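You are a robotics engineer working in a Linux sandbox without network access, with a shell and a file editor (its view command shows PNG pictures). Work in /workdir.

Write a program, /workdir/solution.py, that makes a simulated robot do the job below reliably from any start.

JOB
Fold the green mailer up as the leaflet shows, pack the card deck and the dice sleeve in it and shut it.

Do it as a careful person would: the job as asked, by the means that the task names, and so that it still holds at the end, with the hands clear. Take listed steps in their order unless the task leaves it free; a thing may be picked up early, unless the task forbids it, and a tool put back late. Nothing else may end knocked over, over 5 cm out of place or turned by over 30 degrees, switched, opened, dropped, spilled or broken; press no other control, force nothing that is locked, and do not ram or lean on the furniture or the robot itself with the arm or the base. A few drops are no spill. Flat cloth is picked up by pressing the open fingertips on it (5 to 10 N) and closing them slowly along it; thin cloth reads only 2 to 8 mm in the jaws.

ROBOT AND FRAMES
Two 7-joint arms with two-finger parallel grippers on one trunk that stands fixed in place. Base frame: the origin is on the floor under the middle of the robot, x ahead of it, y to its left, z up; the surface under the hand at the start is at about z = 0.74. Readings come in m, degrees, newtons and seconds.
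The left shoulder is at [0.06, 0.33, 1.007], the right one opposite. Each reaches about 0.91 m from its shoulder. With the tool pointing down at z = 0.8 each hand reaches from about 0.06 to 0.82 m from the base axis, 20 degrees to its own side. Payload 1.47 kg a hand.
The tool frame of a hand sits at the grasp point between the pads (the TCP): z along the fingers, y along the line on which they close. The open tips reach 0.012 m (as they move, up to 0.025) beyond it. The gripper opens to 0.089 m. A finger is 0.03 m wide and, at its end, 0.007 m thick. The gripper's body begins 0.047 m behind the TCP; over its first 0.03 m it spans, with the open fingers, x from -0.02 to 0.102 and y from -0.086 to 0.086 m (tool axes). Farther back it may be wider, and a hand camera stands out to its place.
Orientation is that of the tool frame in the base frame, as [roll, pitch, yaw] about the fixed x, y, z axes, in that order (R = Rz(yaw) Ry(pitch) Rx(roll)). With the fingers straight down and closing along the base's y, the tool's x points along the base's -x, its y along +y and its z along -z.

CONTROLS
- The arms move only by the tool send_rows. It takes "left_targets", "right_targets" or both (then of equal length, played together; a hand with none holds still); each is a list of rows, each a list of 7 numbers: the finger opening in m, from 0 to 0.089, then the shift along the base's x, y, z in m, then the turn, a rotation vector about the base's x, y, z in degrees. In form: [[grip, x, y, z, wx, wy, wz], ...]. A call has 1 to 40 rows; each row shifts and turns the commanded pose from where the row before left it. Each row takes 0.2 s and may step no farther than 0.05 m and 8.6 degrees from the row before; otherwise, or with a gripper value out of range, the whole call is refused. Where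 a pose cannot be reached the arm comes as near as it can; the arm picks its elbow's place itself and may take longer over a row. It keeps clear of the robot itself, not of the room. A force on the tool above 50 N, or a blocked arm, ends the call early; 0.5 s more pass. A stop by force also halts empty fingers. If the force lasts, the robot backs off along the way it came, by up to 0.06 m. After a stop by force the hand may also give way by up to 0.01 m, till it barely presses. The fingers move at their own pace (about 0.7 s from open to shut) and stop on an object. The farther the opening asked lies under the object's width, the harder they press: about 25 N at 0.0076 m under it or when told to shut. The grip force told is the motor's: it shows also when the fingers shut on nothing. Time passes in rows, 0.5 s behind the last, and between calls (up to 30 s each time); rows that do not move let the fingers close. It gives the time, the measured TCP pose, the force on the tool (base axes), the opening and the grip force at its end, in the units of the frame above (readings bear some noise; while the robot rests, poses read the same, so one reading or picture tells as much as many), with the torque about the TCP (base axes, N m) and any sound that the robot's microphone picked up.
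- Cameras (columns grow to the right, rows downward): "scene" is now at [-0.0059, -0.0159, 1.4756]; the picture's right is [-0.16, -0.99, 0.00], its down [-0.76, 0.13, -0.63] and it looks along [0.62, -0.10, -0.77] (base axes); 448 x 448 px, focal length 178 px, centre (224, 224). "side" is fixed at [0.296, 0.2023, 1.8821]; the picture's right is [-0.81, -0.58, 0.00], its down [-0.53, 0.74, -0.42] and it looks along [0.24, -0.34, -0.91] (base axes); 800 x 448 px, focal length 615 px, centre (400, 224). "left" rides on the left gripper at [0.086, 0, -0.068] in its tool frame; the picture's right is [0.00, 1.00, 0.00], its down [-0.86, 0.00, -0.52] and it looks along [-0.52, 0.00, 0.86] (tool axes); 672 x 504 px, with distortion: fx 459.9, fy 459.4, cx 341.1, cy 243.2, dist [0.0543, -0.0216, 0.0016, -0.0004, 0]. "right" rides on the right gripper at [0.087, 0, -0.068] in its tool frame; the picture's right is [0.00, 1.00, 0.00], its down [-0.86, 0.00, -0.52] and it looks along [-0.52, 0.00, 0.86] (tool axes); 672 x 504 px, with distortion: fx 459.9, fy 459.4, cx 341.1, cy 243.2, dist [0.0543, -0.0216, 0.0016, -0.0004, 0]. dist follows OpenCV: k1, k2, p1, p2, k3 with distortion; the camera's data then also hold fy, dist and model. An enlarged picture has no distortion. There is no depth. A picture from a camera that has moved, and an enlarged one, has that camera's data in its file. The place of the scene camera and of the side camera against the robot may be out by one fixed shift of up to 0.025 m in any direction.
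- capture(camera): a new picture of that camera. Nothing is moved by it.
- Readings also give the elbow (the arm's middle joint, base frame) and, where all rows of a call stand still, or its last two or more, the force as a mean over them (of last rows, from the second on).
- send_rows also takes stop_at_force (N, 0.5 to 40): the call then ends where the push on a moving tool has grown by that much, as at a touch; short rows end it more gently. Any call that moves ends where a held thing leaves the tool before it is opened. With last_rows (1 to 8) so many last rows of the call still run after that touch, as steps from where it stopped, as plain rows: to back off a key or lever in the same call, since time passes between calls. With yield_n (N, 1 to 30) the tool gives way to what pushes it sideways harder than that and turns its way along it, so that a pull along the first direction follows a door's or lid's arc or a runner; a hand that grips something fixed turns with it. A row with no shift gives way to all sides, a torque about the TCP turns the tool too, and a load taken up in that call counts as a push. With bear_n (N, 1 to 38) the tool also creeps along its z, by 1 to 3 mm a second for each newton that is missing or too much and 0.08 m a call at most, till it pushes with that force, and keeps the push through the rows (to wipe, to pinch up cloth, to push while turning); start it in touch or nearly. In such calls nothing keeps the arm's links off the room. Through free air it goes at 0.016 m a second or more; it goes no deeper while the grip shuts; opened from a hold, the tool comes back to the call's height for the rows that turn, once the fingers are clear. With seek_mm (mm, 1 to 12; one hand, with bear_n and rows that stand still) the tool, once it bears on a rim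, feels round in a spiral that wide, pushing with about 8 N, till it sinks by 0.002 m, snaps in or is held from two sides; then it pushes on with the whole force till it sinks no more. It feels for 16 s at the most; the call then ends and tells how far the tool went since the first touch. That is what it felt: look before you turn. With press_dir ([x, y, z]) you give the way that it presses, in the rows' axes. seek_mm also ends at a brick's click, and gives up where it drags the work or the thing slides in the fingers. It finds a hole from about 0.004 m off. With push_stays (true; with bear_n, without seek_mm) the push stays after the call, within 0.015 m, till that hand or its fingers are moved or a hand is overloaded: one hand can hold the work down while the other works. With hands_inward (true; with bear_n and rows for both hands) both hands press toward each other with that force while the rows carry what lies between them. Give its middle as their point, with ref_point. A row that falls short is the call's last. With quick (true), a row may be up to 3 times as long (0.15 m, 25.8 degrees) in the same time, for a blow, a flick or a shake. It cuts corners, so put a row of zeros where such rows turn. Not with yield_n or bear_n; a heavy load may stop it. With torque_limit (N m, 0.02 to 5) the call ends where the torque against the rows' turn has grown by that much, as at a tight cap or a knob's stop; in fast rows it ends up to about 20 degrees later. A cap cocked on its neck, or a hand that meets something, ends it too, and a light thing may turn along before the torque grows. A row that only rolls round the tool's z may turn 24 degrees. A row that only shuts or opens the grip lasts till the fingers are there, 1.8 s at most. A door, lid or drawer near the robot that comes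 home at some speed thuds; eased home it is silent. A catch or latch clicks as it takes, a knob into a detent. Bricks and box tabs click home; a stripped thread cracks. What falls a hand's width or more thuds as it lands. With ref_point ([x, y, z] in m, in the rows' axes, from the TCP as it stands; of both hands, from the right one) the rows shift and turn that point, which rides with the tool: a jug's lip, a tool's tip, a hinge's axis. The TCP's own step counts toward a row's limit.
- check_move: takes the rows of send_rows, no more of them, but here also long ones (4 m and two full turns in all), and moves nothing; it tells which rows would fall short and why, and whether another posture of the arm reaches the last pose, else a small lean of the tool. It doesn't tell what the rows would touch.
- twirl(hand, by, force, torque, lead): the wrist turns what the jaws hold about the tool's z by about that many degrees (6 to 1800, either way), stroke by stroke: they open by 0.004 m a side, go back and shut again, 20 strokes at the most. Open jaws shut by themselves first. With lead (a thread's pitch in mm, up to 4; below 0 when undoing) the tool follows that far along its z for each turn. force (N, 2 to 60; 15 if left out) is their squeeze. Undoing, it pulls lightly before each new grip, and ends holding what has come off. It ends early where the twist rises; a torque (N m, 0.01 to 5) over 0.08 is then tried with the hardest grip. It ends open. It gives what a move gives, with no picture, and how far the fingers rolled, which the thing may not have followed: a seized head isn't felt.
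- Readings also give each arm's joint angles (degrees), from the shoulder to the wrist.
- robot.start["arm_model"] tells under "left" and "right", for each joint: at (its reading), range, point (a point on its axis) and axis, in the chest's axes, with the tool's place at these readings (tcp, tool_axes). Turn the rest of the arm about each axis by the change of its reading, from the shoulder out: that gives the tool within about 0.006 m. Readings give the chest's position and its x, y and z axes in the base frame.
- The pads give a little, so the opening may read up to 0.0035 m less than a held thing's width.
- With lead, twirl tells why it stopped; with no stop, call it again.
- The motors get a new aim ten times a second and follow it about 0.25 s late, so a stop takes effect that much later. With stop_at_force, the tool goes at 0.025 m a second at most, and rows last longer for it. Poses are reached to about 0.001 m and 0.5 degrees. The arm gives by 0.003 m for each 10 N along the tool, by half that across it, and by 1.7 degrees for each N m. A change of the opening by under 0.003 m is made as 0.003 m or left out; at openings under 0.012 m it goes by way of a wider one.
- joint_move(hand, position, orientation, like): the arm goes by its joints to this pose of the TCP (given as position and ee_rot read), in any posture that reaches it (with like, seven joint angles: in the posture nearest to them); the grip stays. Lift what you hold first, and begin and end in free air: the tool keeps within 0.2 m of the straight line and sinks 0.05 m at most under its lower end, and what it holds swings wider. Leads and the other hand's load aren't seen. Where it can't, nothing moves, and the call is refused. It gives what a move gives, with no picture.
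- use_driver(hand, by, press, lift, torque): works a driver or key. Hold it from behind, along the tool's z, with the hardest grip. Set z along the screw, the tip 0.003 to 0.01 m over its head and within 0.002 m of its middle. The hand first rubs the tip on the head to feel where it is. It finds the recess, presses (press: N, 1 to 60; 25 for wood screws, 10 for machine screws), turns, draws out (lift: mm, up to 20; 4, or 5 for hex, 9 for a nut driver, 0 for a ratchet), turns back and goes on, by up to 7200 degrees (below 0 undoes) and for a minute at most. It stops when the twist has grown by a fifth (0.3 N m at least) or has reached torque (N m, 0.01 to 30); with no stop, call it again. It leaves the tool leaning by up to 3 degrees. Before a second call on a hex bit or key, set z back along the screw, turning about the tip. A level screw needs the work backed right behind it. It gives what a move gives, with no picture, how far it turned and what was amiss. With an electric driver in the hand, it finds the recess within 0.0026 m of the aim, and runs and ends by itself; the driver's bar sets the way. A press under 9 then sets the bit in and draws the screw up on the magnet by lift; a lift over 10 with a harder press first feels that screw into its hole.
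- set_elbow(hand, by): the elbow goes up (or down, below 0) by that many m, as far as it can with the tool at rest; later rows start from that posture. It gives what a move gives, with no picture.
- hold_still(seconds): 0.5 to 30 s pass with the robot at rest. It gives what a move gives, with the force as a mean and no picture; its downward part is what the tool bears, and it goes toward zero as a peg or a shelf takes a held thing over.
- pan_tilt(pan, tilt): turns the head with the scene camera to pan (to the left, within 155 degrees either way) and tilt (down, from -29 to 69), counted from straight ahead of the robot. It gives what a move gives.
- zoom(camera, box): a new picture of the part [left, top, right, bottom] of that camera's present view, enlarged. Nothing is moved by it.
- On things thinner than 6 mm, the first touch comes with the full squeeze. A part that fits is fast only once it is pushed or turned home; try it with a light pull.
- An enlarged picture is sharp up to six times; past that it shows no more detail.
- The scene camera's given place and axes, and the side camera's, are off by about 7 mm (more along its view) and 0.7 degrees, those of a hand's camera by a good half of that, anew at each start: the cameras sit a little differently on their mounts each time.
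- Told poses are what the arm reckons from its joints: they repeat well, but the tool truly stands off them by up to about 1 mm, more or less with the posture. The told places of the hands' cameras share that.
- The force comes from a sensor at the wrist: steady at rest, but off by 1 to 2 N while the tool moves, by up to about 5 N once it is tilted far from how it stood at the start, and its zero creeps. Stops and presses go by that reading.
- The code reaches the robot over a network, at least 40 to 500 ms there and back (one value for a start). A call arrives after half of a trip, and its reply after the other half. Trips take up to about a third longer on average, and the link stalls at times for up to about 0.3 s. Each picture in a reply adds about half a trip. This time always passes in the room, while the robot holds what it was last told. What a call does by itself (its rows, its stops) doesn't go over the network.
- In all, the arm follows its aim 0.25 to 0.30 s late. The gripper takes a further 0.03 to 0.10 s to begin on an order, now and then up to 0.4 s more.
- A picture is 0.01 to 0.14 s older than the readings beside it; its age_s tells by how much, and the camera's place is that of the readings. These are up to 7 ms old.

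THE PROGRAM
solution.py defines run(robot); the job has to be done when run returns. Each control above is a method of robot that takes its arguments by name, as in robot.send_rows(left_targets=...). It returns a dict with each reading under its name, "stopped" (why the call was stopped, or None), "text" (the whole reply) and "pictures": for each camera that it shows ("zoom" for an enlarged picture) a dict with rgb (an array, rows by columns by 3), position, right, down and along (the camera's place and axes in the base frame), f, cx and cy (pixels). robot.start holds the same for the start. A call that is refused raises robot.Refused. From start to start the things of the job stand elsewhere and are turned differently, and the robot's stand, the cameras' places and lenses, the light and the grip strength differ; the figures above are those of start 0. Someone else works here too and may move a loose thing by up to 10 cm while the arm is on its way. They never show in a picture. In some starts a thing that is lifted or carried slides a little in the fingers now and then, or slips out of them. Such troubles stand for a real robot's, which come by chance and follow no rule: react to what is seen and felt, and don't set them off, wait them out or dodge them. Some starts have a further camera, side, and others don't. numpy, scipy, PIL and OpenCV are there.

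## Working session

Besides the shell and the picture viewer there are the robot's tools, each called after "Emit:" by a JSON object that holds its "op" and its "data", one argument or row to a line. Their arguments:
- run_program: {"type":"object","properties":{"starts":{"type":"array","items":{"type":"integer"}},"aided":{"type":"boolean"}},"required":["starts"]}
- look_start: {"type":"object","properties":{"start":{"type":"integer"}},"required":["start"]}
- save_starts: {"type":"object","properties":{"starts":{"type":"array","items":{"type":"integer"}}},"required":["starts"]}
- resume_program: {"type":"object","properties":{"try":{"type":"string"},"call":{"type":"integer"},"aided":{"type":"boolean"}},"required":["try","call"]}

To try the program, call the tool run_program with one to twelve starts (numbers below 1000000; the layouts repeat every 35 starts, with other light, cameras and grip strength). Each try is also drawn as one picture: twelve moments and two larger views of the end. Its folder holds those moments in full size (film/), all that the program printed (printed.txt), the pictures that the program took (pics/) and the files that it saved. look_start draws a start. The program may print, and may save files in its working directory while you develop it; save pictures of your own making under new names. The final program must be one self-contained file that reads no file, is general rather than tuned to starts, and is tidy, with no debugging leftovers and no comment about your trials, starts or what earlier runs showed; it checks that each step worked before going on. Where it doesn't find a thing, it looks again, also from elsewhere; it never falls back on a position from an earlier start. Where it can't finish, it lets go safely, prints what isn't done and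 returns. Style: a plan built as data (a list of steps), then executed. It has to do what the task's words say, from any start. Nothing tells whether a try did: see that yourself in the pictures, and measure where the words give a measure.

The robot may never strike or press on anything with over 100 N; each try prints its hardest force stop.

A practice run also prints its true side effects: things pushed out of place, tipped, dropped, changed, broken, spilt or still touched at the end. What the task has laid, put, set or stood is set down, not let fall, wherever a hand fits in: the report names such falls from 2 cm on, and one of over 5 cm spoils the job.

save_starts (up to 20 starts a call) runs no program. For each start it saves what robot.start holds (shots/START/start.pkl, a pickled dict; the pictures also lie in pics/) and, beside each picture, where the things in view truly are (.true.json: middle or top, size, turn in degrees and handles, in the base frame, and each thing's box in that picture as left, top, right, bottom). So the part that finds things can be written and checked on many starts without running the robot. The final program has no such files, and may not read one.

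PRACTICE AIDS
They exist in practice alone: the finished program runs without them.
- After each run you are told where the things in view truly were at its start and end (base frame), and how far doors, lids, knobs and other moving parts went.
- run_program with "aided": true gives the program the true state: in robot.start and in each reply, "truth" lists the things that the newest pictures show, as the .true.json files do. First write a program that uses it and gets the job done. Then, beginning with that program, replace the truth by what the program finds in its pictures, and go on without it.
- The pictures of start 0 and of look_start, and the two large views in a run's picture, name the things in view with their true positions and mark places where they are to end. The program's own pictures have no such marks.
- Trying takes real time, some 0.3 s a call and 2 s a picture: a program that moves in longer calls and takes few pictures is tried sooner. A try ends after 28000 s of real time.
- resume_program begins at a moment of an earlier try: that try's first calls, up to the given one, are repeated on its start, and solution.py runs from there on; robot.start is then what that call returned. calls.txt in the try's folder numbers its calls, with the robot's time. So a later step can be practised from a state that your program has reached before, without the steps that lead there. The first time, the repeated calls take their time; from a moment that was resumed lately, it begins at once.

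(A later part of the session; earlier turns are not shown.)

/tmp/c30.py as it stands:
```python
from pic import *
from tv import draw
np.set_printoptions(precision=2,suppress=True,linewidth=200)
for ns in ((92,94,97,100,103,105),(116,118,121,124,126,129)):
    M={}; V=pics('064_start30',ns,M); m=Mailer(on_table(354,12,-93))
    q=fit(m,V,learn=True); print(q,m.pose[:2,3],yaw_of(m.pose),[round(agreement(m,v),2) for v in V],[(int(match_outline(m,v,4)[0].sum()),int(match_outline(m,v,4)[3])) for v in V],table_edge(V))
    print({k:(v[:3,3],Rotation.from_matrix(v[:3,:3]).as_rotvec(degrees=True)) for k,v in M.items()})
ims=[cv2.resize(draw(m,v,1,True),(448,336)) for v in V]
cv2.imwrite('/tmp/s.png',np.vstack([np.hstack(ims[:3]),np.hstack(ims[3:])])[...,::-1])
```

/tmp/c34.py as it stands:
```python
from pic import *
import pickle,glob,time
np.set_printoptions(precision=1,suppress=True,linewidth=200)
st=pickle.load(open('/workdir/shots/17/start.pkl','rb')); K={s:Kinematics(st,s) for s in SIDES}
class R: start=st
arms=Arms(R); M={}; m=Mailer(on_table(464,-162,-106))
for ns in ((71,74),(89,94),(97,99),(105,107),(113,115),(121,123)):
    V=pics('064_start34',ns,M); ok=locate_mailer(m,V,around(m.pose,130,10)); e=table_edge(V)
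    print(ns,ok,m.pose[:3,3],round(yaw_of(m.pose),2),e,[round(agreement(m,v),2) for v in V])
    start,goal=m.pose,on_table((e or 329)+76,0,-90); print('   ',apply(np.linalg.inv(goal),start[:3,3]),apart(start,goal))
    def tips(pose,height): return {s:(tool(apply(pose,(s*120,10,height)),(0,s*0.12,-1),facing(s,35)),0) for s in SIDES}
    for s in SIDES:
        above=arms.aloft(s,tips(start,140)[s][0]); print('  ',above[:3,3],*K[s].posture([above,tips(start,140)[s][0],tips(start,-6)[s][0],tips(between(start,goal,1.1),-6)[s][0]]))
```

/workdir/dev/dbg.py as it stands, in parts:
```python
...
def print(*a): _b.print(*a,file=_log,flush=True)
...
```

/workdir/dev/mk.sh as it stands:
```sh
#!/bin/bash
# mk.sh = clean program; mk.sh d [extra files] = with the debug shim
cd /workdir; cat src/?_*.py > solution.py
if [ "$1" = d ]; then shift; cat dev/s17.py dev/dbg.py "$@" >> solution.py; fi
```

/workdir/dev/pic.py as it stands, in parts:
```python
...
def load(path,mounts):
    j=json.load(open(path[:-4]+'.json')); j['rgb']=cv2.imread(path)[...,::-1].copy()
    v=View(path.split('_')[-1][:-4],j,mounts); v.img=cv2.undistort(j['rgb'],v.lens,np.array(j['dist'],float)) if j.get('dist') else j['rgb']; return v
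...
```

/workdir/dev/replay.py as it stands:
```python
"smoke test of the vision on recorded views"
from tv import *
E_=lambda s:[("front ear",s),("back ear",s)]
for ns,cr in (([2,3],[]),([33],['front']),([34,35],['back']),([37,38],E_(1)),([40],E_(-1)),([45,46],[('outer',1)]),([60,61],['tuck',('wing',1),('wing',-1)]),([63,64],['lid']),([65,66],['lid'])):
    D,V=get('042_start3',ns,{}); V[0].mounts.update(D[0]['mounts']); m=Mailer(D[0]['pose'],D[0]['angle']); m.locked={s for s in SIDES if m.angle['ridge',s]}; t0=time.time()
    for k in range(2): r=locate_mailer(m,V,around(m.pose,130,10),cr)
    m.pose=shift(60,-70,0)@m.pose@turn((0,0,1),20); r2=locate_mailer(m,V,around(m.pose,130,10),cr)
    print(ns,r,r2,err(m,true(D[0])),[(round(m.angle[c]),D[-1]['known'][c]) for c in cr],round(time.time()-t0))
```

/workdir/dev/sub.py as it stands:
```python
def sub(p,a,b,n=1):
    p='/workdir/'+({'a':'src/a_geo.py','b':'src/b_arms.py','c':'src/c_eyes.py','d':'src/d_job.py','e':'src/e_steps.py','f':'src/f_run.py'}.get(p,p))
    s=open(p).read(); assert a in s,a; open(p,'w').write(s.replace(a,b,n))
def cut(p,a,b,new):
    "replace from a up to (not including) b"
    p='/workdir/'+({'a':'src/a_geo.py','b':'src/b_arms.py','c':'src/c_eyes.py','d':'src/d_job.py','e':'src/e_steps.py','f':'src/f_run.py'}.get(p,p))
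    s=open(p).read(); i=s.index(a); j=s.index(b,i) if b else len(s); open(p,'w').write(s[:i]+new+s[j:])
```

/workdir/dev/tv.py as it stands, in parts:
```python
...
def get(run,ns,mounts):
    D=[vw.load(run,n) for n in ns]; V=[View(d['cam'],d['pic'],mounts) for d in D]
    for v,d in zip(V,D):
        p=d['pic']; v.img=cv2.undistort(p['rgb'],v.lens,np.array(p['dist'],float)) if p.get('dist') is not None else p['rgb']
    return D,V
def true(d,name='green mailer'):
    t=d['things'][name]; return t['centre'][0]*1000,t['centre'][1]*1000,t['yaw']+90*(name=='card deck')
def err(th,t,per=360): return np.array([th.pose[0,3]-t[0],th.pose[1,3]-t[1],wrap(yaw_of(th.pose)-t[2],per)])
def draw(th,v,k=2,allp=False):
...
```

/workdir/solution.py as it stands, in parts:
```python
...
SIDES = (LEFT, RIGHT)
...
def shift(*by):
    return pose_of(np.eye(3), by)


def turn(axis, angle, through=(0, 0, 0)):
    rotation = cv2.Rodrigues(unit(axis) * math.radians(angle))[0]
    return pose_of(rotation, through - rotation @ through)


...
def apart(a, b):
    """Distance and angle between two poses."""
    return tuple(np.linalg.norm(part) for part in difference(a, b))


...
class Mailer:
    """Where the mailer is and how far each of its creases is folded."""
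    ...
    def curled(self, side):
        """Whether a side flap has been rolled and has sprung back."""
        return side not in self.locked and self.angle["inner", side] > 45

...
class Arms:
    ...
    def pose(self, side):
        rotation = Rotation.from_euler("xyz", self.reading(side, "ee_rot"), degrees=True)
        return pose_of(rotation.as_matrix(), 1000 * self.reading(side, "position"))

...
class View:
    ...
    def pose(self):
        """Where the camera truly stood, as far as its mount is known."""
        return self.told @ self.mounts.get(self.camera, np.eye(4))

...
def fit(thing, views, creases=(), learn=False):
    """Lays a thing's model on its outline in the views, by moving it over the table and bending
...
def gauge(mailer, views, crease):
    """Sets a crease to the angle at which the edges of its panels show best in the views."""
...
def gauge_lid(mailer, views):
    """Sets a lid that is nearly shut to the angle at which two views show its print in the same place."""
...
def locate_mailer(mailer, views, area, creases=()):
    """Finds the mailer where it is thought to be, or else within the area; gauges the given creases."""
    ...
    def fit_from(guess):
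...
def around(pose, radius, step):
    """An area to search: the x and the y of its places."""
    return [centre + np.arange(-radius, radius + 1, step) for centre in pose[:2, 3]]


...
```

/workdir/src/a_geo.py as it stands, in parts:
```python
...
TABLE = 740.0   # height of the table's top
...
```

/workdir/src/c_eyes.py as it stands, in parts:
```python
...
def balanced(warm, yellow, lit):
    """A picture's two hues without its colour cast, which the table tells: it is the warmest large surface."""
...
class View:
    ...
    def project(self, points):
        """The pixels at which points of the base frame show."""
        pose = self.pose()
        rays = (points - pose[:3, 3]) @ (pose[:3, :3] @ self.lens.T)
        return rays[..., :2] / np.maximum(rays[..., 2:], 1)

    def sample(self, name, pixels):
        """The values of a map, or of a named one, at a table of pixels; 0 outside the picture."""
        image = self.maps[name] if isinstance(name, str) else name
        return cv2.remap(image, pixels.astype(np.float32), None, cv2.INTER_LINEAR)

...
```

```bash
cd /workdir; sed -n 330,670p src/e_steps.py
```

```text
            arms.swing(side, above, grip)
        arms.go(side, above, opening=min(89, item.width + 40), hold=2)
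        item.seen = locate_item(item, [job.eyes.view(NAME[side])], around(item.pose, 120, 5))
        if not item.seen:
            break
    return None


def find(job, item):
    """Looks for an item where it was last, then all over the table, and ends with a hand over it."""
    approach = item.seen and hover(job, item)
    for views, area in () if approach else job.vantages():
        if locate_item(item, views, area, close=False):
            beside_tray = not job.mailer.locked or apart(item.pose, job.mailer.pose)[0] > 100
            approach = beside_tray and hover(job, item)
        if approach:
            break
    require(approach, f"the {item.name} is not to be found")
    return approach


def take(job, side, item, grip, lift=40):
    """Takes an item across its width and lifts it; gives the hand's pose on the item."""
    arms = job.arms
    arms.go(side, shift(0, 0, 110) @ grip, shift(0, 0, 30) @ grip)
    arms.go(side, grip, step=5, hold=1, touch=10)
    require(apart(arms.pose(side), grip)[0] < 6, f"the fingers came down on the {item.name}")
    arms.go(side, grip)
    job.pinch(side, item, item.width - 7, item.width + 5, item.width - 10)
    item.way_back = [shift(0, 0, lift) @ grip]
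    arms.go(side, *item.way_back, step=15)
    require(arms.opening(side) > item.width - 8, f"the {item.name} slipped out")
    return np.linalg.inv(item.pose) @ grip


def reachable_grip(job, side, item, azimuth):
    """The most upright grip on an item that the arm reaches."""
    ahead = facing(side, azimuth)
    across = np.cross(DOWN, ahead)
    place = item.pose[:3, 3] + ahead * (12 if item is job.deck else 0)
    out = unit((place - job.arms.kinematics[side].points[0]) * (1, 1, 0))
    for pitch, roll in ((0, 0), (10, 0), (15, 5), (25, 10), (35, 13)):
        along = DOWN + ahead * np.sign(ahead @ out) * sind(pitch) + across * np.sign(across @ out) * sind(roll)
        height = max(6, 2 + 15 * sind(pitch) + (item.width / 2 + 14) * sind(roll))
        grip = tool(place + (0, 0, height), along, ahead, item.width)
        if job.arms.kinematics[side].posture([shift(0, 0, 110) @ grip, grip])[1] > 10:
            return grip
    raise Trouble(f"the {item.name} is out of reach")


def swivel(side, start, azimuth, goal, goal_azimuth):
    """Poses from start to goal that turn the wrist the way that keeps it within its range."""
    twist = -side * (goal_azimuth - azimuth)
    count = 1 + int(abs(twist) / 45)
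    untwisted = pose_of(turn((0, 0, 1), -twist)[:3, :3] @ goal[:3, :3], goal[:3, 3])
    poses = [between(start, untwisted, k / count) for k in range(1, count + 1)]
    return [turn((0, 0, 1), twist * k / count, pose[:3, 3]) @ pose for k, pose in enumerate(poses, 1)]


def bring(job, side, item, *way):
    """Carries the held item along a way, by which it can also be brought back."""
    item.way_back, item.seen = [*way[::-1], *item.way_back], False
    job.arms.go(side, *way, hold=1)
    require(job.arms.opening(side) > item.width - 8, f"the {item.name} slipped out")


def set_down(job, side, item, goal):
    """Lowers the held item until it rests, and lets go."""
    arms = job.arms
    arms.go(side, shift(0, 0, -2) @ goal, step=5, hold=1, touch=7)
    require(arms.pose(side)[2, 3] < goal[2, 3] + 18, f"something is in the way of the {item.name}")
    arms.jaws(side, item.width + 8)
    del job.holds[side]
    item.seen = True
    arms.go(side, shift(0, 0, 70) @ arms.aim[side], step=15)


def clear_away(job, item):
    """Puts an item aside where the blank will not sweep it along."""
    side, _, grip = find(job, item)
    if abs(item.pose[1, 3]) > 390:
        return
    hold = take(job, side, item, grip)
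    card = np.vstack([apply(job.mailer.frame(face), corners) for face, corners in job.mailer.faces.items()])
    aside = max(410, np.max(-side * card[:, 1]) + 65)
    place = on_table(max(470, job.edge + 110), -side * aside, yaw_of(item.pose), 0)
    bring(job, side, item, shift(0, 0, 40) @ place @ hold)
    set_down(job, side, item, place @ hold)
    item.pose = place


def in_tray(job, item):
    """Whether an item is seen to lie in the tray."""
    views, tray, before = job.look(), job.mailer.pose, item.pose
    item.pose = berth(job, item)[0]
    if not locate_item(item, views, around(tray, 70, 4)):
        item.pose = before
        return False
    return all(abs(apply(np.linalg.inv(tray), item.pose[:3, 3])[:2]) < (80, 50))


def berth(job, item, side=RIGHT):
    """Where an item is to lie, the deck on the tray's floor and the dice across it, and the hand's pose on it."""
    pose = job.mailer.pose
    if item is job.deck:
        return pose @ shift(0, 3, 0.75) @ turn((0, 0, 1), 90), pose @ tool((0, -9, 6.75), DOWN, FORWARD, item.width)
    return pose @ shift(0, -14, 20.5), pose @ tool((0, -14, 26.5), (0, 0.11, -1), INWARD, item.width, side=side)


def fetch(job, item):
    """Takes an item from the table and brings it into the tray from the side, in front of the open lid."""
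    pose = job.mailer.pose
    side, azimuth, grip = find(job, item)
    hold = take(job, side, item, grip)
    goal = shift(0, 0, hold[2, 3] + finger_reach(item.width) * hold[2, 2] - 6) @ berth(job, item, side)[1]
    lift, goal_azimuth = (shift(0, 0, 75), -150) if item is job.deck else (shift(0, 0, 55), -60)
    forward = shift(*-20 * pose[:3, 1])
    beside = shift(*side * 270 * pose[:3, 0]) @ forward @ lift @ turn((0, 0, 1), -side * 30, goal[:3, 3]) @ goal
    raised = shift(0, 0, 75) @ grip
    bring(job, side, item, raised, *swivel(side, raised, azimuth, beside, goal_azimuth - side * (yaw_of(pose) + 90)))
    job.confirm(-side)
    bring(job, side, item, forward @ lift @ goal, lift @ goal)
    set_down(job, side, item, goal)
    job.arms.go(side, shift(0, 0, 40) @ forward @ forward @ job.arms.aim[side])


def regrip(job, item):
    """Lifts an item that lies askew in the open tray just a little and sets it down in its berth."""
    place, goal = berth(job, item)
    twist = turn((0, 0, 1), wrap(yaw_of(item.pose) - yaw_of(place), 180), place[:3, 3])
    grip = shift(*difference(place, item.pose)[0]) @ twist @ goal
    job.arms.swing(LEFT, shift(0, 0, 110) @ grip, grip, goal, opening=item.width + 14)
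    take(job, LEFT, item, grip, lift=14)
    bring(job, LEFT, item, shift(0, 0, 14) @ goal)
    set_down(job, LEFT, item, goal)


def reach_under_tuck(job, item):
    """Leans in between the front wall and the folded tuck, and brings the top item back to the middle."""
    arms, tray = job.arms, job.mailer.pose

    def way_to(spot):
        return [tray @ spot @ tool((0, -ahead, height), (0, sind(lean), -cosd(lean)), (1, 0, 0), 35)
                for ahead, height, lean in ((50, 76, 24), (0, 76, 24), (0, 52, 21), (0, 32, 15))]

    place = np.linalg.inv(tray) @ item.pose
    (u, v), skew = place[:2, 3], wrap(yaw_of(place), 180)
    way_in = way_to(shift(u / 2, v - u / 2 * sind(skew) + 1, 0) @ turn((0, 0, 1), skew))
    way_out = way_to(shift(-u / 2, -12, 0))[::-1]
    arms.swing(LEFT, *way_in, *way_out, opening=35)
    arms.go(LEFT, *way_in[1:], step=5, hold=1, touch=10)
    arms.jaws(LEFT, item.width - 6)
    arms.go(LEFT, way_in[-1] @ shift(0, 0, -14), way_out[0] @ shift(0, 0, -14), step=5)
    arms.go(LEFT, way_out[0], step=5, hold=1, touch=7)
    arms.jaws(LEFT, 35)
    arms.go(LEFT, *way_out[1:], step=8)


def settle(job, item, move):
    """Sees that an item lies in the tray, and moves it until it leaves room for the wings and the tuck."""
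    for _ in range(4):
        require(in_tray(job, item), f"the {item.name} does not lie in the tray")
        u, v, _ = apply(np.linalg.inv(job.mailer.pose) @ item.pose, item.faces["top"]).T
        if abs(u).max() < 68 and -48 < v.min() and v.max() < 57:
            return
        job.stand_by(RIGHT)
        move(job, item)
    raise Trouble(f"the {item.name} does not stay in its place")


def retrieve(job, item):
    """Moves the tray away from an item that is lost, perhaps right beside it, and puts the item aside."""
    away = RIGHT if item.pose[1, 3] > 0 else LEFT
    put_at(job, shift(0, -150 * away, 0) @ HOME, away)
    clear_away(job, item)


def pack(job, item):
    """Lays an item in its berth in the tray."""
    outside = not in_tray(job, item)
    if outside and not item.seen:
        retrieve(job, item)
    put_at(job, HOME)
    if outside:
        fetch(job, item)
    settle(job, item, regrip)


# ---------------------------------------------------------------- the lid

# The angles at which the lid's flaps pass into the tray.
FLAPS = {"tuck": (55, 110), ("wing", LEFT): (86, 125), ("wing", RIGHT): (86, 125)}


def wing_mark(pose, side, u, v, opening=0, z=98):
    """The hand from the side, the upper corner of its front finger's tip at (u, v, z)."""
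    camera = unit((1, 0, -1))
    return pose @ tool((u, v, z) + 15.5 * camera, (-1, 0, -1), camera, opening, opening / 2, side=side), opening


def squeeze_wing(job, side):
    """Sweeps a wing forward and squeezes it flat on the lid, so that it springs back to a right angle."""
    arms, pose = job.arms, job.mailer.pose

    def sweep(*way, **how):
        arms.trace(side, *(wing_mark(pose, side, *point) for point in way), **how)

    way = ((170, 85, 0, 150), (115, 72), (55, 53))
    arms.swing(side, *(wing_mark(pose, side, *point)[0] for point in way), opening=0)
    sweep((150, 80), (115, 76), hold=1)
    sweep((115, 62), (111, 46), (100, 33), (90, 27), step=5)
    sweep((90, 27, 34), hold=3)
    sweep((78, 24, 34), (66, 27, 31), step=5, hold=1)
    sweep((56, 36, 22), (53, 44, 13), (53, 52.5), step=4, hold=10)
    job.pinch(side, "lid", 3.5, 10)
    job.mailer.angle["wing", side] = 172


def release_wing(job, side):
    """Lets a squeezed wing rise and draws the hand out sideways."""
    pose = job.mailer.pose
    job.arms.trace(side, wing_mark(pose, side, 55, 27, 32), step=8)
    job.arms.trace(side, wing_mark(pose, side, 125, 27, 32, 115), step=15)
    del job.holds[side]
    job.mailer.angle["wing", side] = 97


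def fold_tuck(job):
    """The left hand sweeps the tuck forward and down while the right one holds the lid."""
    arms, pose = job.arms, job.mailer.pose

    def mark(ahead, above, opening=0):
        """The tip of the front finger, counted from the tuck's crease."""
        return pose @ tool((-15, 53.5 - ahead, 166 + above), (0.1, 0, -1), (-1, 0, 0), opening, -opening / 2), opening

    def sweep(*way, **how):
        arms.trace(LEFT, *(mark(*point) for point in way), **how)

    arms.swing(LEFT, mark(-30, 80)[0], mark(30, -30, 34)[0], opening=0)
    sweep((-24, 35), hold=1)
    sweep((-8, 35), (10, 31), (24, 19), (30, 8), step=5)
    sweep((30, 8, 37), hold=3)
    sweep((33, -5, 37), (29, -18, 33), step=5, hold=1)
    sweep((24, -23, 28), step=4, hold=4)
    sweep((30, -20, 34), (30, 45, 34), step=10)
    job.mailer.angle["tuck"] = 70


def fold_flaps(job):
    """Folds the right wing and holds the lid by it; then the tuck, and last the left wing, which would block it."""
    mailer = job.mailer

    def unfolded(flap):
        return mailer.angle[flap] < FLAPS[flap][0]

    if not any(map(unfolded, FLAPS)):
        return
    put_at(job, HOME)
    hold_front(job, LEFT, 46)
    squeeze_wing(job, RIGHT)
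    job.let_go(LEFT)
    job.arms.go(LEFT, shift(-40, 80, 40) @ job.arms.aim[LEFT])
    job.look()
    for _ in range(3):
        if unfolded("tuck"):
            fold_tuck(job)
            job.look("tuck")
    if unfolded(("wing", LEFT)):
        squeeze_wing(job, LEFT)
    for side in sorted(job.holds):
        release_wing(job, side)


def shut_lid(job):
    """The right hand steadies the tray; the left one, astride the lid's edge, steers the tuck in."""
    arms, mailer = job.arms, job.mailer
    if mailer.angle["lid"] > 66:
        return
    job.look()
    pose = mailer.pose

    def lid(angle):
        return pose @ turn((1, 0, 0), angle, (0, 53.5, 62))

    def weight(height):
        """Both finger tips on the right wall's ridge."""
        camera = np.array([cosd(18), 0, -sind(18)])
        return pose @ tool((87.5, -10, height) + 15.5 * camera, (-sind(18), 0, -cosd(18)), camera, 50)

    def astride(angle, corner=66):
        """One finger behind the lid and one on the tuck, which they keep bent in to `corner` degrees."""
        lean = lerp(8, 56, angle / 70)
        depth = 28 * cosd(corner - lean)
        opening = 28 * sind(corner - lean) + depth * sind(lean) / cosd(lean) + 2
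        at = (-10, 54.5, 166 - depth / cosd(lean))
        return lid(angle) @ tool(at, (0, -sind(lean), -cosd(lean)), (-1, 0, 0), opening, opening / 2), opening

    def presser(angle):
        """The rear finger on the middle of the lid, the front one clear of the tuck."""
        at = apply(np.linalg.inv(pose) @ lid(angle), (-10, 54.5, 117))
        return pose @ tool(at, DOWN, (-1, 0, 0), 72, 36)

    arms.swing(RIGHT, weight(120), weight(58), opening=50)
    job.confirm(LEFT)
    arms.go(RIGHT, weight(70), step=15)
    arms.go(RIGHT, weight(58), step=3, hold=1)
    angles = np.linspace(max(mailer.angle["lid"], 0), 70, 21)
    first, opening = astride(angles[0])
    arms.swing(LEFT, first @ shift(0, 0, -50), first, astride(70)[0], presser(90), opening=opening + 16)
    arms.go(LEFT, first @ shift(0, 0, -25))
    arms.go(LEFT, first, step=5)
    arms.jaws(LEFT, opening)
    arms.trace(LEFT, *(astride(a) for a in angles[1:]), hold=2)
    arms.trace(LEFT, (between(arms.aim[LEFT], presser(70), 0.5), 59), (presser(70), 72), hold=1)
    arms.go(LEFT, *(presser(a) for a in (78, 85, 90, 95)), step=3, hold=50)
    mailer.angle.update({"lid": 90, "tuck": 90})
    arms.go(RIGHT, weight(66), step=2)
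    arms.back_off(RIGHT, 80)
    arms.go(LEFT, shift(0, 0, 10) @ arms.aim[LEFT], step=2)
    arms.back_off(LEFT, 50)


def press_lid(job):
    """Presses the lid's front edge home if it has sprung back."""
    arms = job.arms

    def tip(height):
        return job.mailer.pose @ tool((0, -38, height), DOWN, (-1, 0, 0))

    for _ in range(3):
        if job.mailer.angle["lid"] >= 90:
            return
        job.stand_by(RIGHT)
        arms.swing(LEFT, tip(120), tip(55), opening=0)
        arms.go(LEFT, tip(100))
        arms.go(LEFT, tip(52), step=3, hold=1, touch=32)
        arms.wait(15)
        arms.go(LEFT, shift(0, 0, 16) @ arms.aim[LEFT], step=2)
        arms.go(LEFT, tip(120))
        job.mailer.angle.update({"lid": 90, "tuck": 90})
        job.look("lid")
```

```bash
cd /workdir; cat dev/pic.py; cat > /tmp/wb2.py <<'E'
# raw wood hue per start and camera (natural range of casts)
from pic import *
grid=np.array([[(x,y,TABLE) for x in range(430,680,10)] for y in range(-420,421,10)])
seen=set(); R={}
for d in sorted(glob.glob('runs/*')):
    s=d.split('start')[-1]
    for cam in('left','right','scene'):
        P=sorted(glob.glob(d+f'/pics/*_{cam}.png'))
        if len(P)<2 or (s,cam) in seen: continue
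        seen.add((s,cam))
        v=load(P[1],{}); px=v.project(grid); k=v.sample('wood',px)>.9
        if k.sum()<30: print('few',d,cam); continue
        rgb=cv2.GaussianBlur(v.img.astype(np.float32),(0,0),.7); r,g,b=np.log(rgb+4).transpose(2,0,1)
        R.setdefault(cam,[]).append([np.median(v.sample(a.astype(np.float32).copy(),px)[k]) for a in (r-g,g-b,g)])
for c,a in R.items(): a=np.array(a); print(c,len(a),np.percentile(a,[0,5,50,95,100],0).round(2).T.tolist(),a.std(0).round(3))
E
time dev/py /tmp/wb2.py
```

```text
"views from the pictures that a run took"
import json,cv2,numpy as np,glob
from solution import *
def load(path,mounts):
    j=json.load(open(path[:-4]+'.json')); j['rgb']=cv2.imread(path)[...,::-1].copy()
    v=View(path.split('_')[-1][:-4],j,mounts); v.img=cv2.undistort(j['rgb'],v.lens,np.array(j['dist'],float)) if j.get('dist') else j['rgb']; return v
def pics(run,ns,mounts): return [load(glob.glob(f'/workdir/runs/{run}/pics/{n:03d}_*.png')[0],mounts) for n in ns]
few runs/003_start14 right
scene 64 [[0.2, 0.22, 0.25, 0.32, 0.36], [0.32, 0.37, 0.43, 0.47, 0.51], [4.43, 4.5, 4.62, 4.84, 4.9]] [0.035 0.036 0.11 ]
left 64 [[0.03, 0.21, 0.26, 0.31, 0.38], [0.3, 0.35, 0.42, 0.48, 0.49], [4.36, 4.51, 4.65, 4.85, 5.12]] [0.043 0.039 0.126]
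right 63 [[0.16, 0.19, 0.24, 0.29, 0.37], [0.24, 0.3, 0.37, 0.44, 0.47], [4.5, 4.56, 4.78, 4.97, 5.21]] [0.036 0.043 0.138]
real	0m5.217s
user	0m5.303s
sys	0m0.614s
```

```bash
cd /workdir; for p in 88 92; do sed -i -E "s/\(warm \+ yellow\)\[table\], [0-9]+\)/(warm + yellow)[table], $p)/" src/c_eyes.py; dev/mk.sh; echo $p; dev/py /tmp/wb.py; done
```

```text
88
(False, 'none') 256 [[0.005, 0.01], [0.023, 0.041], [0.04, 0.078]]
(False, 'cold') 256 [[0.005, 0.011], [0.021, 0.042], [0.042, 0.081]]
(False, 'hot') 256 [[0.004, 0.01], [0.023, 0.04], [0.039, 0.074]]
(False, 'dark') 256 [[0.004, 0.009], [0.021, 0.039], [0.037, 0.07]]
(True, 'none') 128 [[0.003, 0.004], [0.01, 0.009], [0.014, 0.013]]
(True, 'cold') 128 [[0.003, 0.005], [0.01, 0.01], [0.015, 0.014]]
(True, 'hot') 128 [[0.003, 0.004], [0.009, 0.008], [0.014, 0.012]]
(True, 'dark') 128 [[0.002, 0.004], [0.009, 0.008], [0.013, 0.011]]
[(0.08, '043_start5/pics/047_right.png', 'cold'), (0.08, '062_start141/pics/468_right.png', 'cold'), (0.08, '043_start5/pics/047_right.png', 'none'), (0.08, '062_start141/pics/468_right.png', 'none'), (0.07, '043_start5/pics/047_right.png', 'hot'), (0.07, '062_start141/pics/468_right.png', 'hot'), (0.07, '052_start14/pics/476_right.png', 'cold'), (0.07, '043_start5/pics/047_right.png', 'dark'), (0.07, '052_start14/pics/476_right.png', 'none'), (0.07, '043_start0/pics/057_right.png', 'cold')]
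92
(False, 'none') 256 [[0.005, 0.01], [0.023, 0.041], [0.041, 0.078]]
(False, 'cold') 256 [[0.005, 0.011], [0.021, 0.042], [0.043, 0.081]]
(False, 'hot') 256 [[0.004, 0.01], [0.023, 0.04], [0.039, 0.075]]
(False, 'dark') 256 [[0.004, 0.009], [0.021, 0.039], [0.037, 0.07]]
(True, 'none') 128 [[0.003, 0.004], [0.01, 0.01], [0.014, 0.013]]
(True, 'cold') 128 [[0.003, 0.005], [0.01, 0.01], [0.015, 0.014]]
(True, 'hot') 128 [[0.003, 0.004], [0.009, 0.008], [0.014, 0.012]]
(True, 'dark') 128 [[0.002, 0.004], [0.009, 0.008], [0.013, 0.011]]
[(0.08, '043_start5/pics/047_right.png', 'cold'), (0.08, '062_start141/pics/468_right.png', 'cold'), (0.08, '043_start5/pics/047_right.png', 'none'), (0.08, '062_start141/pics/468_right.png', 'none'), (0.07, '043_start5/pics/047_right.png', 'hot'), (0.07, '062_start141/pics/468_right.png', 'hot'), (0.07, '052_start14/pics/476_right.png', 'cold'), (0.07, '043_start5/pics/047_right.png', 'dark'), (0.07, '052_start14/pics/476_right.png', 'none'), (0.07, '043_start0/pics/057_right.png', 'cold')]
```

```bash
cd /workdir; sed -i -E "s/\(warm \+ yellow\)\[table\], [0-9]+\)/(warm + yellow)[table], 88)/" src/c_eyes.py; dev/mk.sh; cat > /tmp/wb3.py <<'E'
# the cast found in each picture against the run's median for that camera
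from pic import *
from multiprocessing import Pool
cv2.setNumThreads(1)
def one(d):
    out=[]
    for cam in('left','right','scene'):
        P=sorted(glob.glob(d+f'/pics/*_{cam}.png')); C=[]
        if len(P)>70: P=P[::3]
        for p in P:
            rgb=cv2.GaussianBlur(cv2.imread(p)[...,::-1].astype(np.float32),(0,0),.7)[::2,::2]; r,g,b=np.log(rgb+4).transpose(2,0,1); w,y=balanced(r-g,g-b,g>3.5)
            C.append(((r-g-w).mean(),(g-b-y).mean()))
        if not C: continue
        C=np.array(C); e=abs(C-np.median(C,0)).max(1)
        out+=[(round(float(x),3),p[5:]) for x,p in zip(e,P)]
    return out
D=sorted(glob.glob('runs/06[234]*'))
R=sorted(sum(Pool(4).map(one,D),[]))[::-1]; print(len(R),np.percentile([r[0] for r in R],[50,95,99])); print(R[:25])
E
time dev/py /tmp/wb3.py; nproc
```

```text
1819 [0.006 0.044 0.07 ]
[(0.09, '063_start20/pics/463_left.png'), (0.088, '062_start152/pics/027_left.png'), (0.085, '062_start152/pics/445_left.png'), (0.085, '062_start152/pics/029_left.png'), (0.084, '063_start26/pics/466_left.png'), (0.084, '063_start20/pics/027_left.png'), (0.08, '063_start26/pics/022_left.png'), (0.08, '063_start21/pics/051_left.png'), (0.077, '063_start26/pics/025_left.png'), (0.077, '063_start25/pics/456_left.png'), (0.077, '063_start23/pics/449_left.png'), (0.076, '063_start25/pics/024_left.png'), (0.075, '062_start141/pics/025_left.png'), (0.074, '062_start157/pics/453_left.png'), (0.074, '062_start144/pics/500_left.png'), (0.073, '063_start29/pics/051_left.png'), (0.073, '063_start25/pics/021_left.png'), (0.072, '063_start20/pics/110_left.png'), (0.07, '063_start29/pics/025_left.png'), (0.07, '063_start21/pics/021_left.png'), (0.07, '062_start141/pics/022_left.png'), (0.069, '063_start22/pics/512_left.png'), (0.069, '062_start157/pics/021_left.png'),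 (0.069, '062_start144/pics/027_left.png'), (0.068, '063_start23/pics/022_left.png')]
2
real	0m14.174s
user	0m25.958s
sys	0m1.709s
```

```bash
cd /workdir; dev/py /tmp/c30.py; dev/py /tmp/c34.py; dev/py dev/replay.py
```

```text
0.997229916897507 [354.56  11.86] -92.94561706893826 [np.float64(0.99), np.float64(1.0), np.float64(1.0), np.float64(1.0), np.float64(1.0), np.float64(1.0)] [(168, 169), (203, 204), (166, 166), (176, 176), (202, 202), (167, 167)] 275.0
{'left': (array([-0.81, -2.  , -1.52]), array([-0.16,  0.36, -0.39])), 'right': (array([-1.25, -0.93,  0.1 ]), array([-0.56, -0.17, -0.29]))}
0.9935245143385754 [354.58  11.78] -92.94833601004184 [np.float64(1.0), np.float64(1.0), np.float64(1.0), np.float64(1.0), np.float64(1.0), np.float64(1.0)] [(167, 167), (202, 203), (167, 167), (177, 177), (200, 201), (166, 166)] 275.0
{'left': (array([-0.67, -2.29, -1.44]), array([-0.18,  0.32, -0.38])), 'right': (array([-1.62, -0.44, -0.08]), array([-0.5 , -0.13, -0.31]))}
(71, 74) True [ 464.1 -161.3  740.8] -106.17 329.0 [np.float64(0.7), np.float64(0.42)]
    [161.3  59.1   0. ] (np.float64(171.81865027436126), np.float64(16.16942433984485))
   [ 507.2  -46.  1070. ] [ 71.5  23.5 -45.   77.2  22.5  82.8  62. ] 30.23872530517572
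   [ 440.3 -282.2 1070. ] [ 39.8 -22.7 -30.  119.7  -4.5  78.9  47.2] 29.3331666096784
(89, 94) False [ 464.1 -161.3  740.8] -106.17 327.0 [np.float64(0.01), np.float64(0.02)]
    [161.3  61.1   0. ] (np.float64(172.51724786551526), np.float64(16.16942433984485))
   [ 507.2  -46.  1070. ] [ 71.5  23.5 -45.   77.2  22.5  82.8  62. ] 29.993626311707846
   [ 440.3 -282.2 1070. ] [ 39.8 -22.7 -30.  119.7  -4.5  78.9  47.2] 29.169120773811493
(97, 99) True [408.9  10.9 740.8] -93.63 329.0 [np.float64(0.49), np.float64(0.72)]
    [-10.9   3.9   0. ] (np.float64(11.564112450024236), np.float64(3.633138785537714))
   [ 426.4  132.8 1070. ] [ 60.  -17.5 -30.  116.3  -2.8  75.4  66.3] 29.577806669145435
   [ 411.2 -112.3 1070. ] [ 63.8 -18.5 -30.  117.2  -3.6  75.1  70.4] 29.772446251897666
(105, 107) True [408.9  11.8 740.8] -93.6 329.0 [np.float64(0.5), np.float64(0.72)]
    [-11.8   3.9   0. ] (np.float64(12.470675667959348), np.float64(3.596110680814094))
   [ 426.4  133.8 1070. ] [ 59.9 -17.5 -30.  116.4  -2.9  75.4  66.2] 29.585956990057515
   [ 411.4 -111.4 1070. ] [ 63.9 -18.4 -30.  117.1  -3.6  75.   70.5] 29.797061697671566
(113, 115) True [408.9  11.5 740.8] -93.64 329.0 [np.float64(0.46), np.float64(0.73)]
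    [-11.5   3.9   0. ] (np.float64(12.175411834536677), np.float64(3.636962798668593))
   [ 426.5  133.5 1070. ] [ 59.9 -17.5 -30.  116.3  -2.9  75.4  66.2] 29.58078606683624
   [ 411.3 -111.7 1070. ] [ 63.9 -18.4 -30.  117.2  -3.6  75.   70.5] 29.78532531597443
(121, 123) True [408.8  11.4 740.8] -93.63 329.0 [np.float64(0.47), np.float64(0.71)]
    [-11.4   3.8   0. ] (np.float64(12.014406508626369), np.float64(3.6290905393223056))
   [ 426.4  133.3 1070. ] [ 59.9 -17.5 -30.  116.4  -2.9  75.4  66.3] 29.585264562882255
   [ 411.2 -111.8 1070. ] [ 63.9 -18.5 -30.  117.2  -3.6  75.   70.5] 29.774948088441487
[2, 3] True True [-1.14 -0.66  0.37] [] 9
[33] True True [-0.2   1.82 -0.03] [(78, 79.6)] 2
[34, 35] True True [ 0.45  0.45 -0.11] [(77, 75.8)] 4
[37, 38] True True [0.6  0.79 0.22] [(94, 91.3), (84, 83.8)] 4
[40] True True [0.52 0.05 0.55] [(90, 90.1), (88, 84.2)] 3
[45, 46] True True [0.8  0.23 0.05] [(28, 89.6)] 3
[60, 61] True True [0.6  0.39 0.36] [(82, 83.2), (102, 103.6), (98, 98.9)] 3
[63, 64] True True [-0.03  0.47 -0.04] [(90, 91.1)] 4
[65, 66] True True [ 0.59  0.13 -0.04] [(83, 83.8)] 3
```

```bash
cd /workdir; cp solution.py /tmp/sol_new.py; cp dev/final_v1.py solution.py; dev/py dev/replay.py; cp /tmp/sol_new.py solution.py; cat dev/tv.py | head -40
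```

```text
[2, 3] True True [-1.17 -0.69  0.37] [] 7
[33] True True [-0.37  1.76 -0.03] [(80, 79.6)] 2
[34, 35] True True [ 0.45  0.45 -0.11] [(77, 75.8)] 5
[37, 38] True True [0.61 0.81 0.22] [(94, 91.3), (84, 83.8)] 4
[40] True True [0.53 0.02 0.55] [(90, 90.1), (88, 84.2)] 3
[45, 46] True True [0.8  0.59 0.05] [(90, 89.6)] 4
[60, 61] True True [0.6  0.39 0.35] [(82, 83.2), (102, 103.6), (98, 98.9)] 4
[63, 64] True True [-0.04  0.47 -0.05] [(90, 91.1)] 4
[65, 66] True True [ 0.59  0.13 -0.05] [(83, 83.8)] 3
"test helpers for the vision"
import sys,glob,pickle,time,cv2,numpy as np,vw
from solution import *
import solution as S
np.set_printoptions(precision=2,suppress=True,linewidth=200)
TR={'front wall':'front','back wall':'back','lid':'lid','tuck flap':'tuck'}
for x in SIDES: TR.update({NAME[x]+' '+k:(v,x) for k,v in{'front ear':'front ear','back ear':'back ear','outer wall':'outer','wall top':'ridge','inner wall':'inner','lid wing':'wing'}.items()})
def get(run,ns,mounts):
    D=[vw.load(run,n) for n in ns]; V=[View(d['cam'],d['pic'],mounts) for d in D]
    for v,d in zip(V,D):
        p=d['pic']; v.img=cv2.undistort(p['rgb'],v.lens,np.array(p['dist'],float)) if p.get('dist') is not None else p['rgb']
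    return D,V
def true(d,name='green mailer'):
    t=d['things'][name]; return t['centre'][0]*1000,t['centre'][1]*1000,t['yaw']+90*(name=='card deck')
def err(th,t,per=360): return np.array([th.pose[0,3]-t[0],th.pose[1,3]-t[1],wrap(yaw_of(th.pose)-t[2],per)])
def draw(th,v,k=2,allp=False):
    im=cv2.resize((255*(v.img/255)**.8).astype(np.uint8),None,fx=k,fy=k,interpolation=cv2.INTER_CUBIC); px,n=rims(th,v); f,nn,pl,_=match_outline(th,v,4)
    P=lambda p:tuple(np.int32(np.clip((p+.5)*k-.5,-9999,9999)*16))
    if allp:
        for p in px: cv2.circle(im,P(p),12,(0,200,255),-1,cv2.LINE_AA,4)
    e=pl-np.sum(px[f]*nn,1)
    for p,a,d in zip(px[f],nn,e): cv2.circle(im,P(p),14,(255,255,0),-1,cv2.LINE_AA,4); cv2.line(im,P(p),P(p+a*d*8),(255,0,0),1,cv2.LINE_AA,4)
    return im
```

```bash
cd /workdir; cat > /tmp/r45.py <<'E'
from tv import *
import solution as S
ns,cr=[45,46],[('outer',1)]
D,V=get('042_start3',ns,{}); V[0].mounts.update(D[0]['mounts']); m=Mailer(D[0]['pose'],D[0]['angle']); m.locked={s for s in SIDES if m.angle['ridge',s]}
print(m.locked,{k:v for k,v in m.angle.items() if v})
of=S.fit
def f(th,views,creases=(),learn=False):
    q=of(th,views,creases,learn); print('   fit',round(q,2),err(th,true(D[0])),creases,th.angle['outer',1]); return q
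S.fit=f
for k in range(2): r=locate_mailer(m,V,around(m.pose,130,10),cr); print(r,m.angle['outer',1])
m.pose=shift(60,-70,0)@m.pose@turn((0,0,1),20); r2=locate_mailer(m,V,around(m.pose,130,10),cr); print(r2,m.angle['outer',1])
cv2.imwrite('/tmp/s.png',np.hstack([draw(m,v,1,True) for v in V])[...,::-1])
E
dev/py /tmp/r45.py; cp dev/final_v1.py solution.py; dev/py /tmp/r45.py; cp /tmp/sol_new.py solution.py; diff <(sed -n '/^def locate_mailer/,/^def locate_item/p' dev/final_v1.py) <(sed -n '/^def locate_mailer/,/^def locate_item/p' solution.py)
```

```text
{1} {'front': np.float64(91.19769864354254), 'back': np.float64(90.53412799231195), 'lid': np.float64(-1.4330469527762935), ('front ear', -1): 90, ('back ear', -1): 90, ('front ear', 1): 90, ('back ear', 1): 90, ('outer', 1): 90, ('ridge', 1): 90, ('inner', 1): 90}
   fit 0.86 [1.63 0.07 0.24] () 90
   fit 0.92 [0.79 0.61 0.04] ['front', 'back', 'lid'] 90
True 90
   fit 0.92 [0.8  0.6  0.04] () 90
   fit 0.92 [0.79 0.61 0.04] ['front', 'back', 'lid'] 90
True 90
   fit 0.08 [ 33.58 -41.41  15.14] () 90
   fit 0.58 [-5.36  0.33  0.01] ['front', 'back', 'lid'] 28
   fit 0.69 [0.79 0.21 0.05] ['front', 'back', 'lid'] 28
   fit 0.69 [0.8  0.23 0.05] ['front', 'back', 'lid'] 28
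True 28
{1} {'front': np.float64(91.19769864354254), 'back': np.float64(90.53412799231195), 'lid': np.float64(-1.4330469527762935), ('front ear', -1): 90, ('back ear', -1): 90, ('front ear', 1): 90, ('back ear', 1): 90, ('outer', 1): 90, ('ridge', 1): 90, ('inner', 1): 90}
   fit 0.86 [1.65 0.05 0.25] () 90
   fit 0.93 [0.79 0.6  0.04] ['front', 'back', 'lid'] 90
True 90
   fit 0.92 [0.81 0.58 0.05] () 90
   fit 0.93 [0.78 0.63 0.04] ['front', 'back', 'lid'] 90
True 90
   fit 0.08 [ 39.81 -47.06  17.95] () 90
   fit 0.16 [ 28.73 -30.12  12.9 ] ['front', 'back', 'lid'] -10
   fit 0.23 [18.85 -9.28  7.81] ['front', 'back', 'lid'] -10
   fit 0.24 [25.2  4.   7.8] ['front', 'back', 'lid'] -10
   fit 0.92 [0.76 0.61 0.04] () 90
   fit 0.92 [0.8  0.59 0.05] ['front', 'back', 'lid'] 90
True 90
3a4,5
>     flat = angles["back"] <= 20
>     fits = [(0.68, pose, angles)]   # the least quality that counts, and what is kept if none reaches it
5c7,10
<     def fits_from(guess):
---
>     def best():
>         return max(fits, key=lambda found: found[0])
> 
>     def fit_from(guess):
23,26c28,30
<         if quality > 0.68:
<             return True
<         mailer.pose, mailer.angle = pose, angles
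<         return False
---
>         fits.append((quality, mailer.pose, mailer.angle))
>         _, mailer.pose, mailer.angle = best()
>         return quality > (0.85 if flat else 0.68)
28,29c32,37
<     yaws = yaw_of(pose) + (np.arange(-80, 81, 5) if angles["back"] > 20 else np.arange(-180, 180, 6))
<     return fits_from(pose) or any(fits_from(guess) for guess, _ in search(mailer, views, *area, yaws))
---
>     if not fit_from(pose):
>         yaws = yaw_of(pose) + (np.arange(-180, 180, 6) if flat else np.arange(-80, 81, 5))
>         any(fit_from(guess) for guess, _ in search(mailer, views, *area, yaws))
>     if flat:   # the flat blank looks much the same end for end
>         fit_from(mailer.pose @ turn((0, 0, 1), 180))
>     return best() is not fits[0]
```

```bash
cd /workdir; dev/py - <<'E'
from sub import *
cut('c','    def fit_from(guess):','        fits.append((quality','''    def fit_from(guess):
        mailer.pose, mailer.angle = guess, dict(angles)
        if creases:
            fit(mailer, views)
        for _ in range(3):
            for crease in creases:
                if crease == "lid" and len(views) > 1:
                    gauge_lid(mailer, views)
                else:
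                    gauge(mailer, views, crease)
            walls = ("front", "back") if len(views) > 1 else ("back",)
            loose = [crease for crease in walls if mailer.angle[crease] > 20]
            if "back" in loose and mailer.angle["lid"] < 50:
                loose.append("lid")
            loose += [(panel, s) for s in SIDES if mailer.curled(s) for panel in ("outer", "inner")]
            before, quality = mailer.pose, fit(mailer, views, loose)
            if max(apart(before, mailer.pose)) < 3:
                break
''')
E
dev/mk.sh; sed -n '/^def locate_mailer/,/^def locate_item/p' solution.py; dev/py /tmp/r45.py; dev/py dev/replay.py
```

```text
def locate_mailer(mailer, views, area, creases=()):
    """Finds the mailer where it is thought to be, or else within the area; gauges the given creases."""
    pose, angles = mailer.pose, mailer.angle
    flat = angles["back"] <= 20
    fits = [(0.68, pose, angles)]   # the least quality that counts, and what is kept if none reaches it

    def best():
        return max(fits, key=lambda found: found[0])

    def fit_from(guess):
        mailer.pose, mailer.angle = guess, dict(angles)
        if creases:
            fit(mailer, views)
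        for _ in range(3):
            for crease in creases:
                if crease == "lid" and len(views) > 1:
                    gauge_lid(mailer, views)
                else:
                    gauge(mailer, views, crease)
            walls = ("front", "back") if len(views) > 1 else ("back",)
            loose = [crease for crease in walls if mailer.angle[crease] > 20]
            if "back" in loose and mailer.angle["lid"] < 50:
                loose.append("lid")
            loose += [(panel, s) for s in SIDES if mailer.curled(s) for panel in ("outer", "inner")]
            before, quality = mailer.pose, fit(mailer, views, loose)
            if max(apart(before, mailer.pose)) < 3:
                break
        fits.append((quality, mailer.pose, mailer.angle))
        _, mailer.pose, mailer.angle = best()
        return quality > (0.85 if flat else 0.68)

    if not fit_from(pose):
        yaws = yaw_of(pose) + (np.arange(-180, 180, 6) if flat else np.arange(-80, 81, 5))
        any(fit_from(guess) for guess, _ in search(mailer, views, *area, yaws))
    if flat:   # the flat blank looks much the same end for end
        fit_from(mailer.pose @ turn((0, 0, 1), 180))
    return best() is not fits[0]


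def locate_item(item, views, area, close=True):
{1} {'front': np.float64(91.19769864354254), 'back': np.float64(90.53412799231195), 'lid': np.float64(-1.4330469527762935), ('front ear', -1): 90, ('back ear', -1): 90, ('front ear', 1): 90, ('back ear', 1): 90, ('outer', 1): 90, ('ridge', 1): 90, ('inner', 1): 90}
   fit 0.86 [1.63 0.07 0.24] () 90
   fit 0.92 [0.79 0.61 0.04] ['front', 'back', 'lid'] 90
True 90
   fit 0.92 [0.8  0.6  0.04] () 90
   fit 0.92 [0.79 0.61 0.04] ['front', 'back', 'lid'] 90
True 90
   fit 0.08 [ 33.58 -41.41  15.14] () 90
   fit 0.58 [-5.36  0.33  0.01] ['front', 'back', 'lid'] 28
   fit 0.92 [0.79 0.59 0.05] ['front', 'back', 'lid'] 90
   fit 0.93 [0.79 0.6  0.04] ['front', 'back', 'lid'] 90
True 90
[2, 3] True True [-1.14 -0.66  0.37] [] 9
[33] True True [-0.37  1.76 -0.03] [(80, 79.6)] 2
[34, 35] True True [ 0.44  0.44 -0.11] [(77, 75.8)] 4
[37, 38] True True [0.6  0.79 0.22] [(94, 91.3), (84, 83.8)] 4
[40] True True [ 0.76 -0.17  0.62] [(4, 90.1), (42, 84.2)] 1
[45, 46] True True [0.79 0.6  0.04] [(90, 89.6)] 3
[60, 61] True True [0.6  0.39 0.36] [(82, 83.2), (102, 103.6), (98, 98.9)] 3
[63, 64] True True [-0.03  0.47 -0.04] [(90, 91.1)] 4
[65, 66] True True [ 0.59  0.13 -0.04] [(83, 83.8)] 3
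```

```bash
cd /workdir; sed -e "s/ns,cr=\[45,46\],\[('outer',1)\]/ns,cr=[40],[('front ear',-1),('back ear',-1)]/" -e "s/th.angle\['outer',1\]/[round(th.angle[c]) for c in cr+['front','back','lid']]/" /tmp/r45.py > /tmp/r40.py; dev/py /tmp/r40.py
```

```text
set() {'front': np.float64(86.0), 'back': 66, 'lid': np.float64(-1.3043482715592778), ('front ear', -1): 87, ('back ear', -1): 87, ('front ear', 1): 92, ('back ear', 1): 84}
   fit 0.99 [0.4  0.05 0.51] () [87, 87, 86, 66, -1]
   fit 0.99 [0.51 0.04 0.55] ['back', 'lid'] [90, 84, 86, 67, -2]
True 0.0
   fit 0.99 [0.51 0.06 0.55] () [90, 84, 86, 67, -2]
   fit 0.98 [0.52 0.04 0.55] ['back', 'lid'] [90, 88, 86, 67, -2]
True 0.0
   fit 0.08 [ 48.99 -53.27  20.15] () [90, 88, 86, 67, -2]
   fit 0.16 [ 18.57 -44.78  11.96] ['back', 'lid'] [2, 14, 86, 63, -6]
   fit 0.21 [ 23.54 -23.06  10.63] ['back', 'lid'] [2, 42, 86, 62, 8]
   fit 0.92 [ 0.76 -0.17  0.62] ['back', 'lid'] [4, 42, 86, 67, -3]
True 0.0
```

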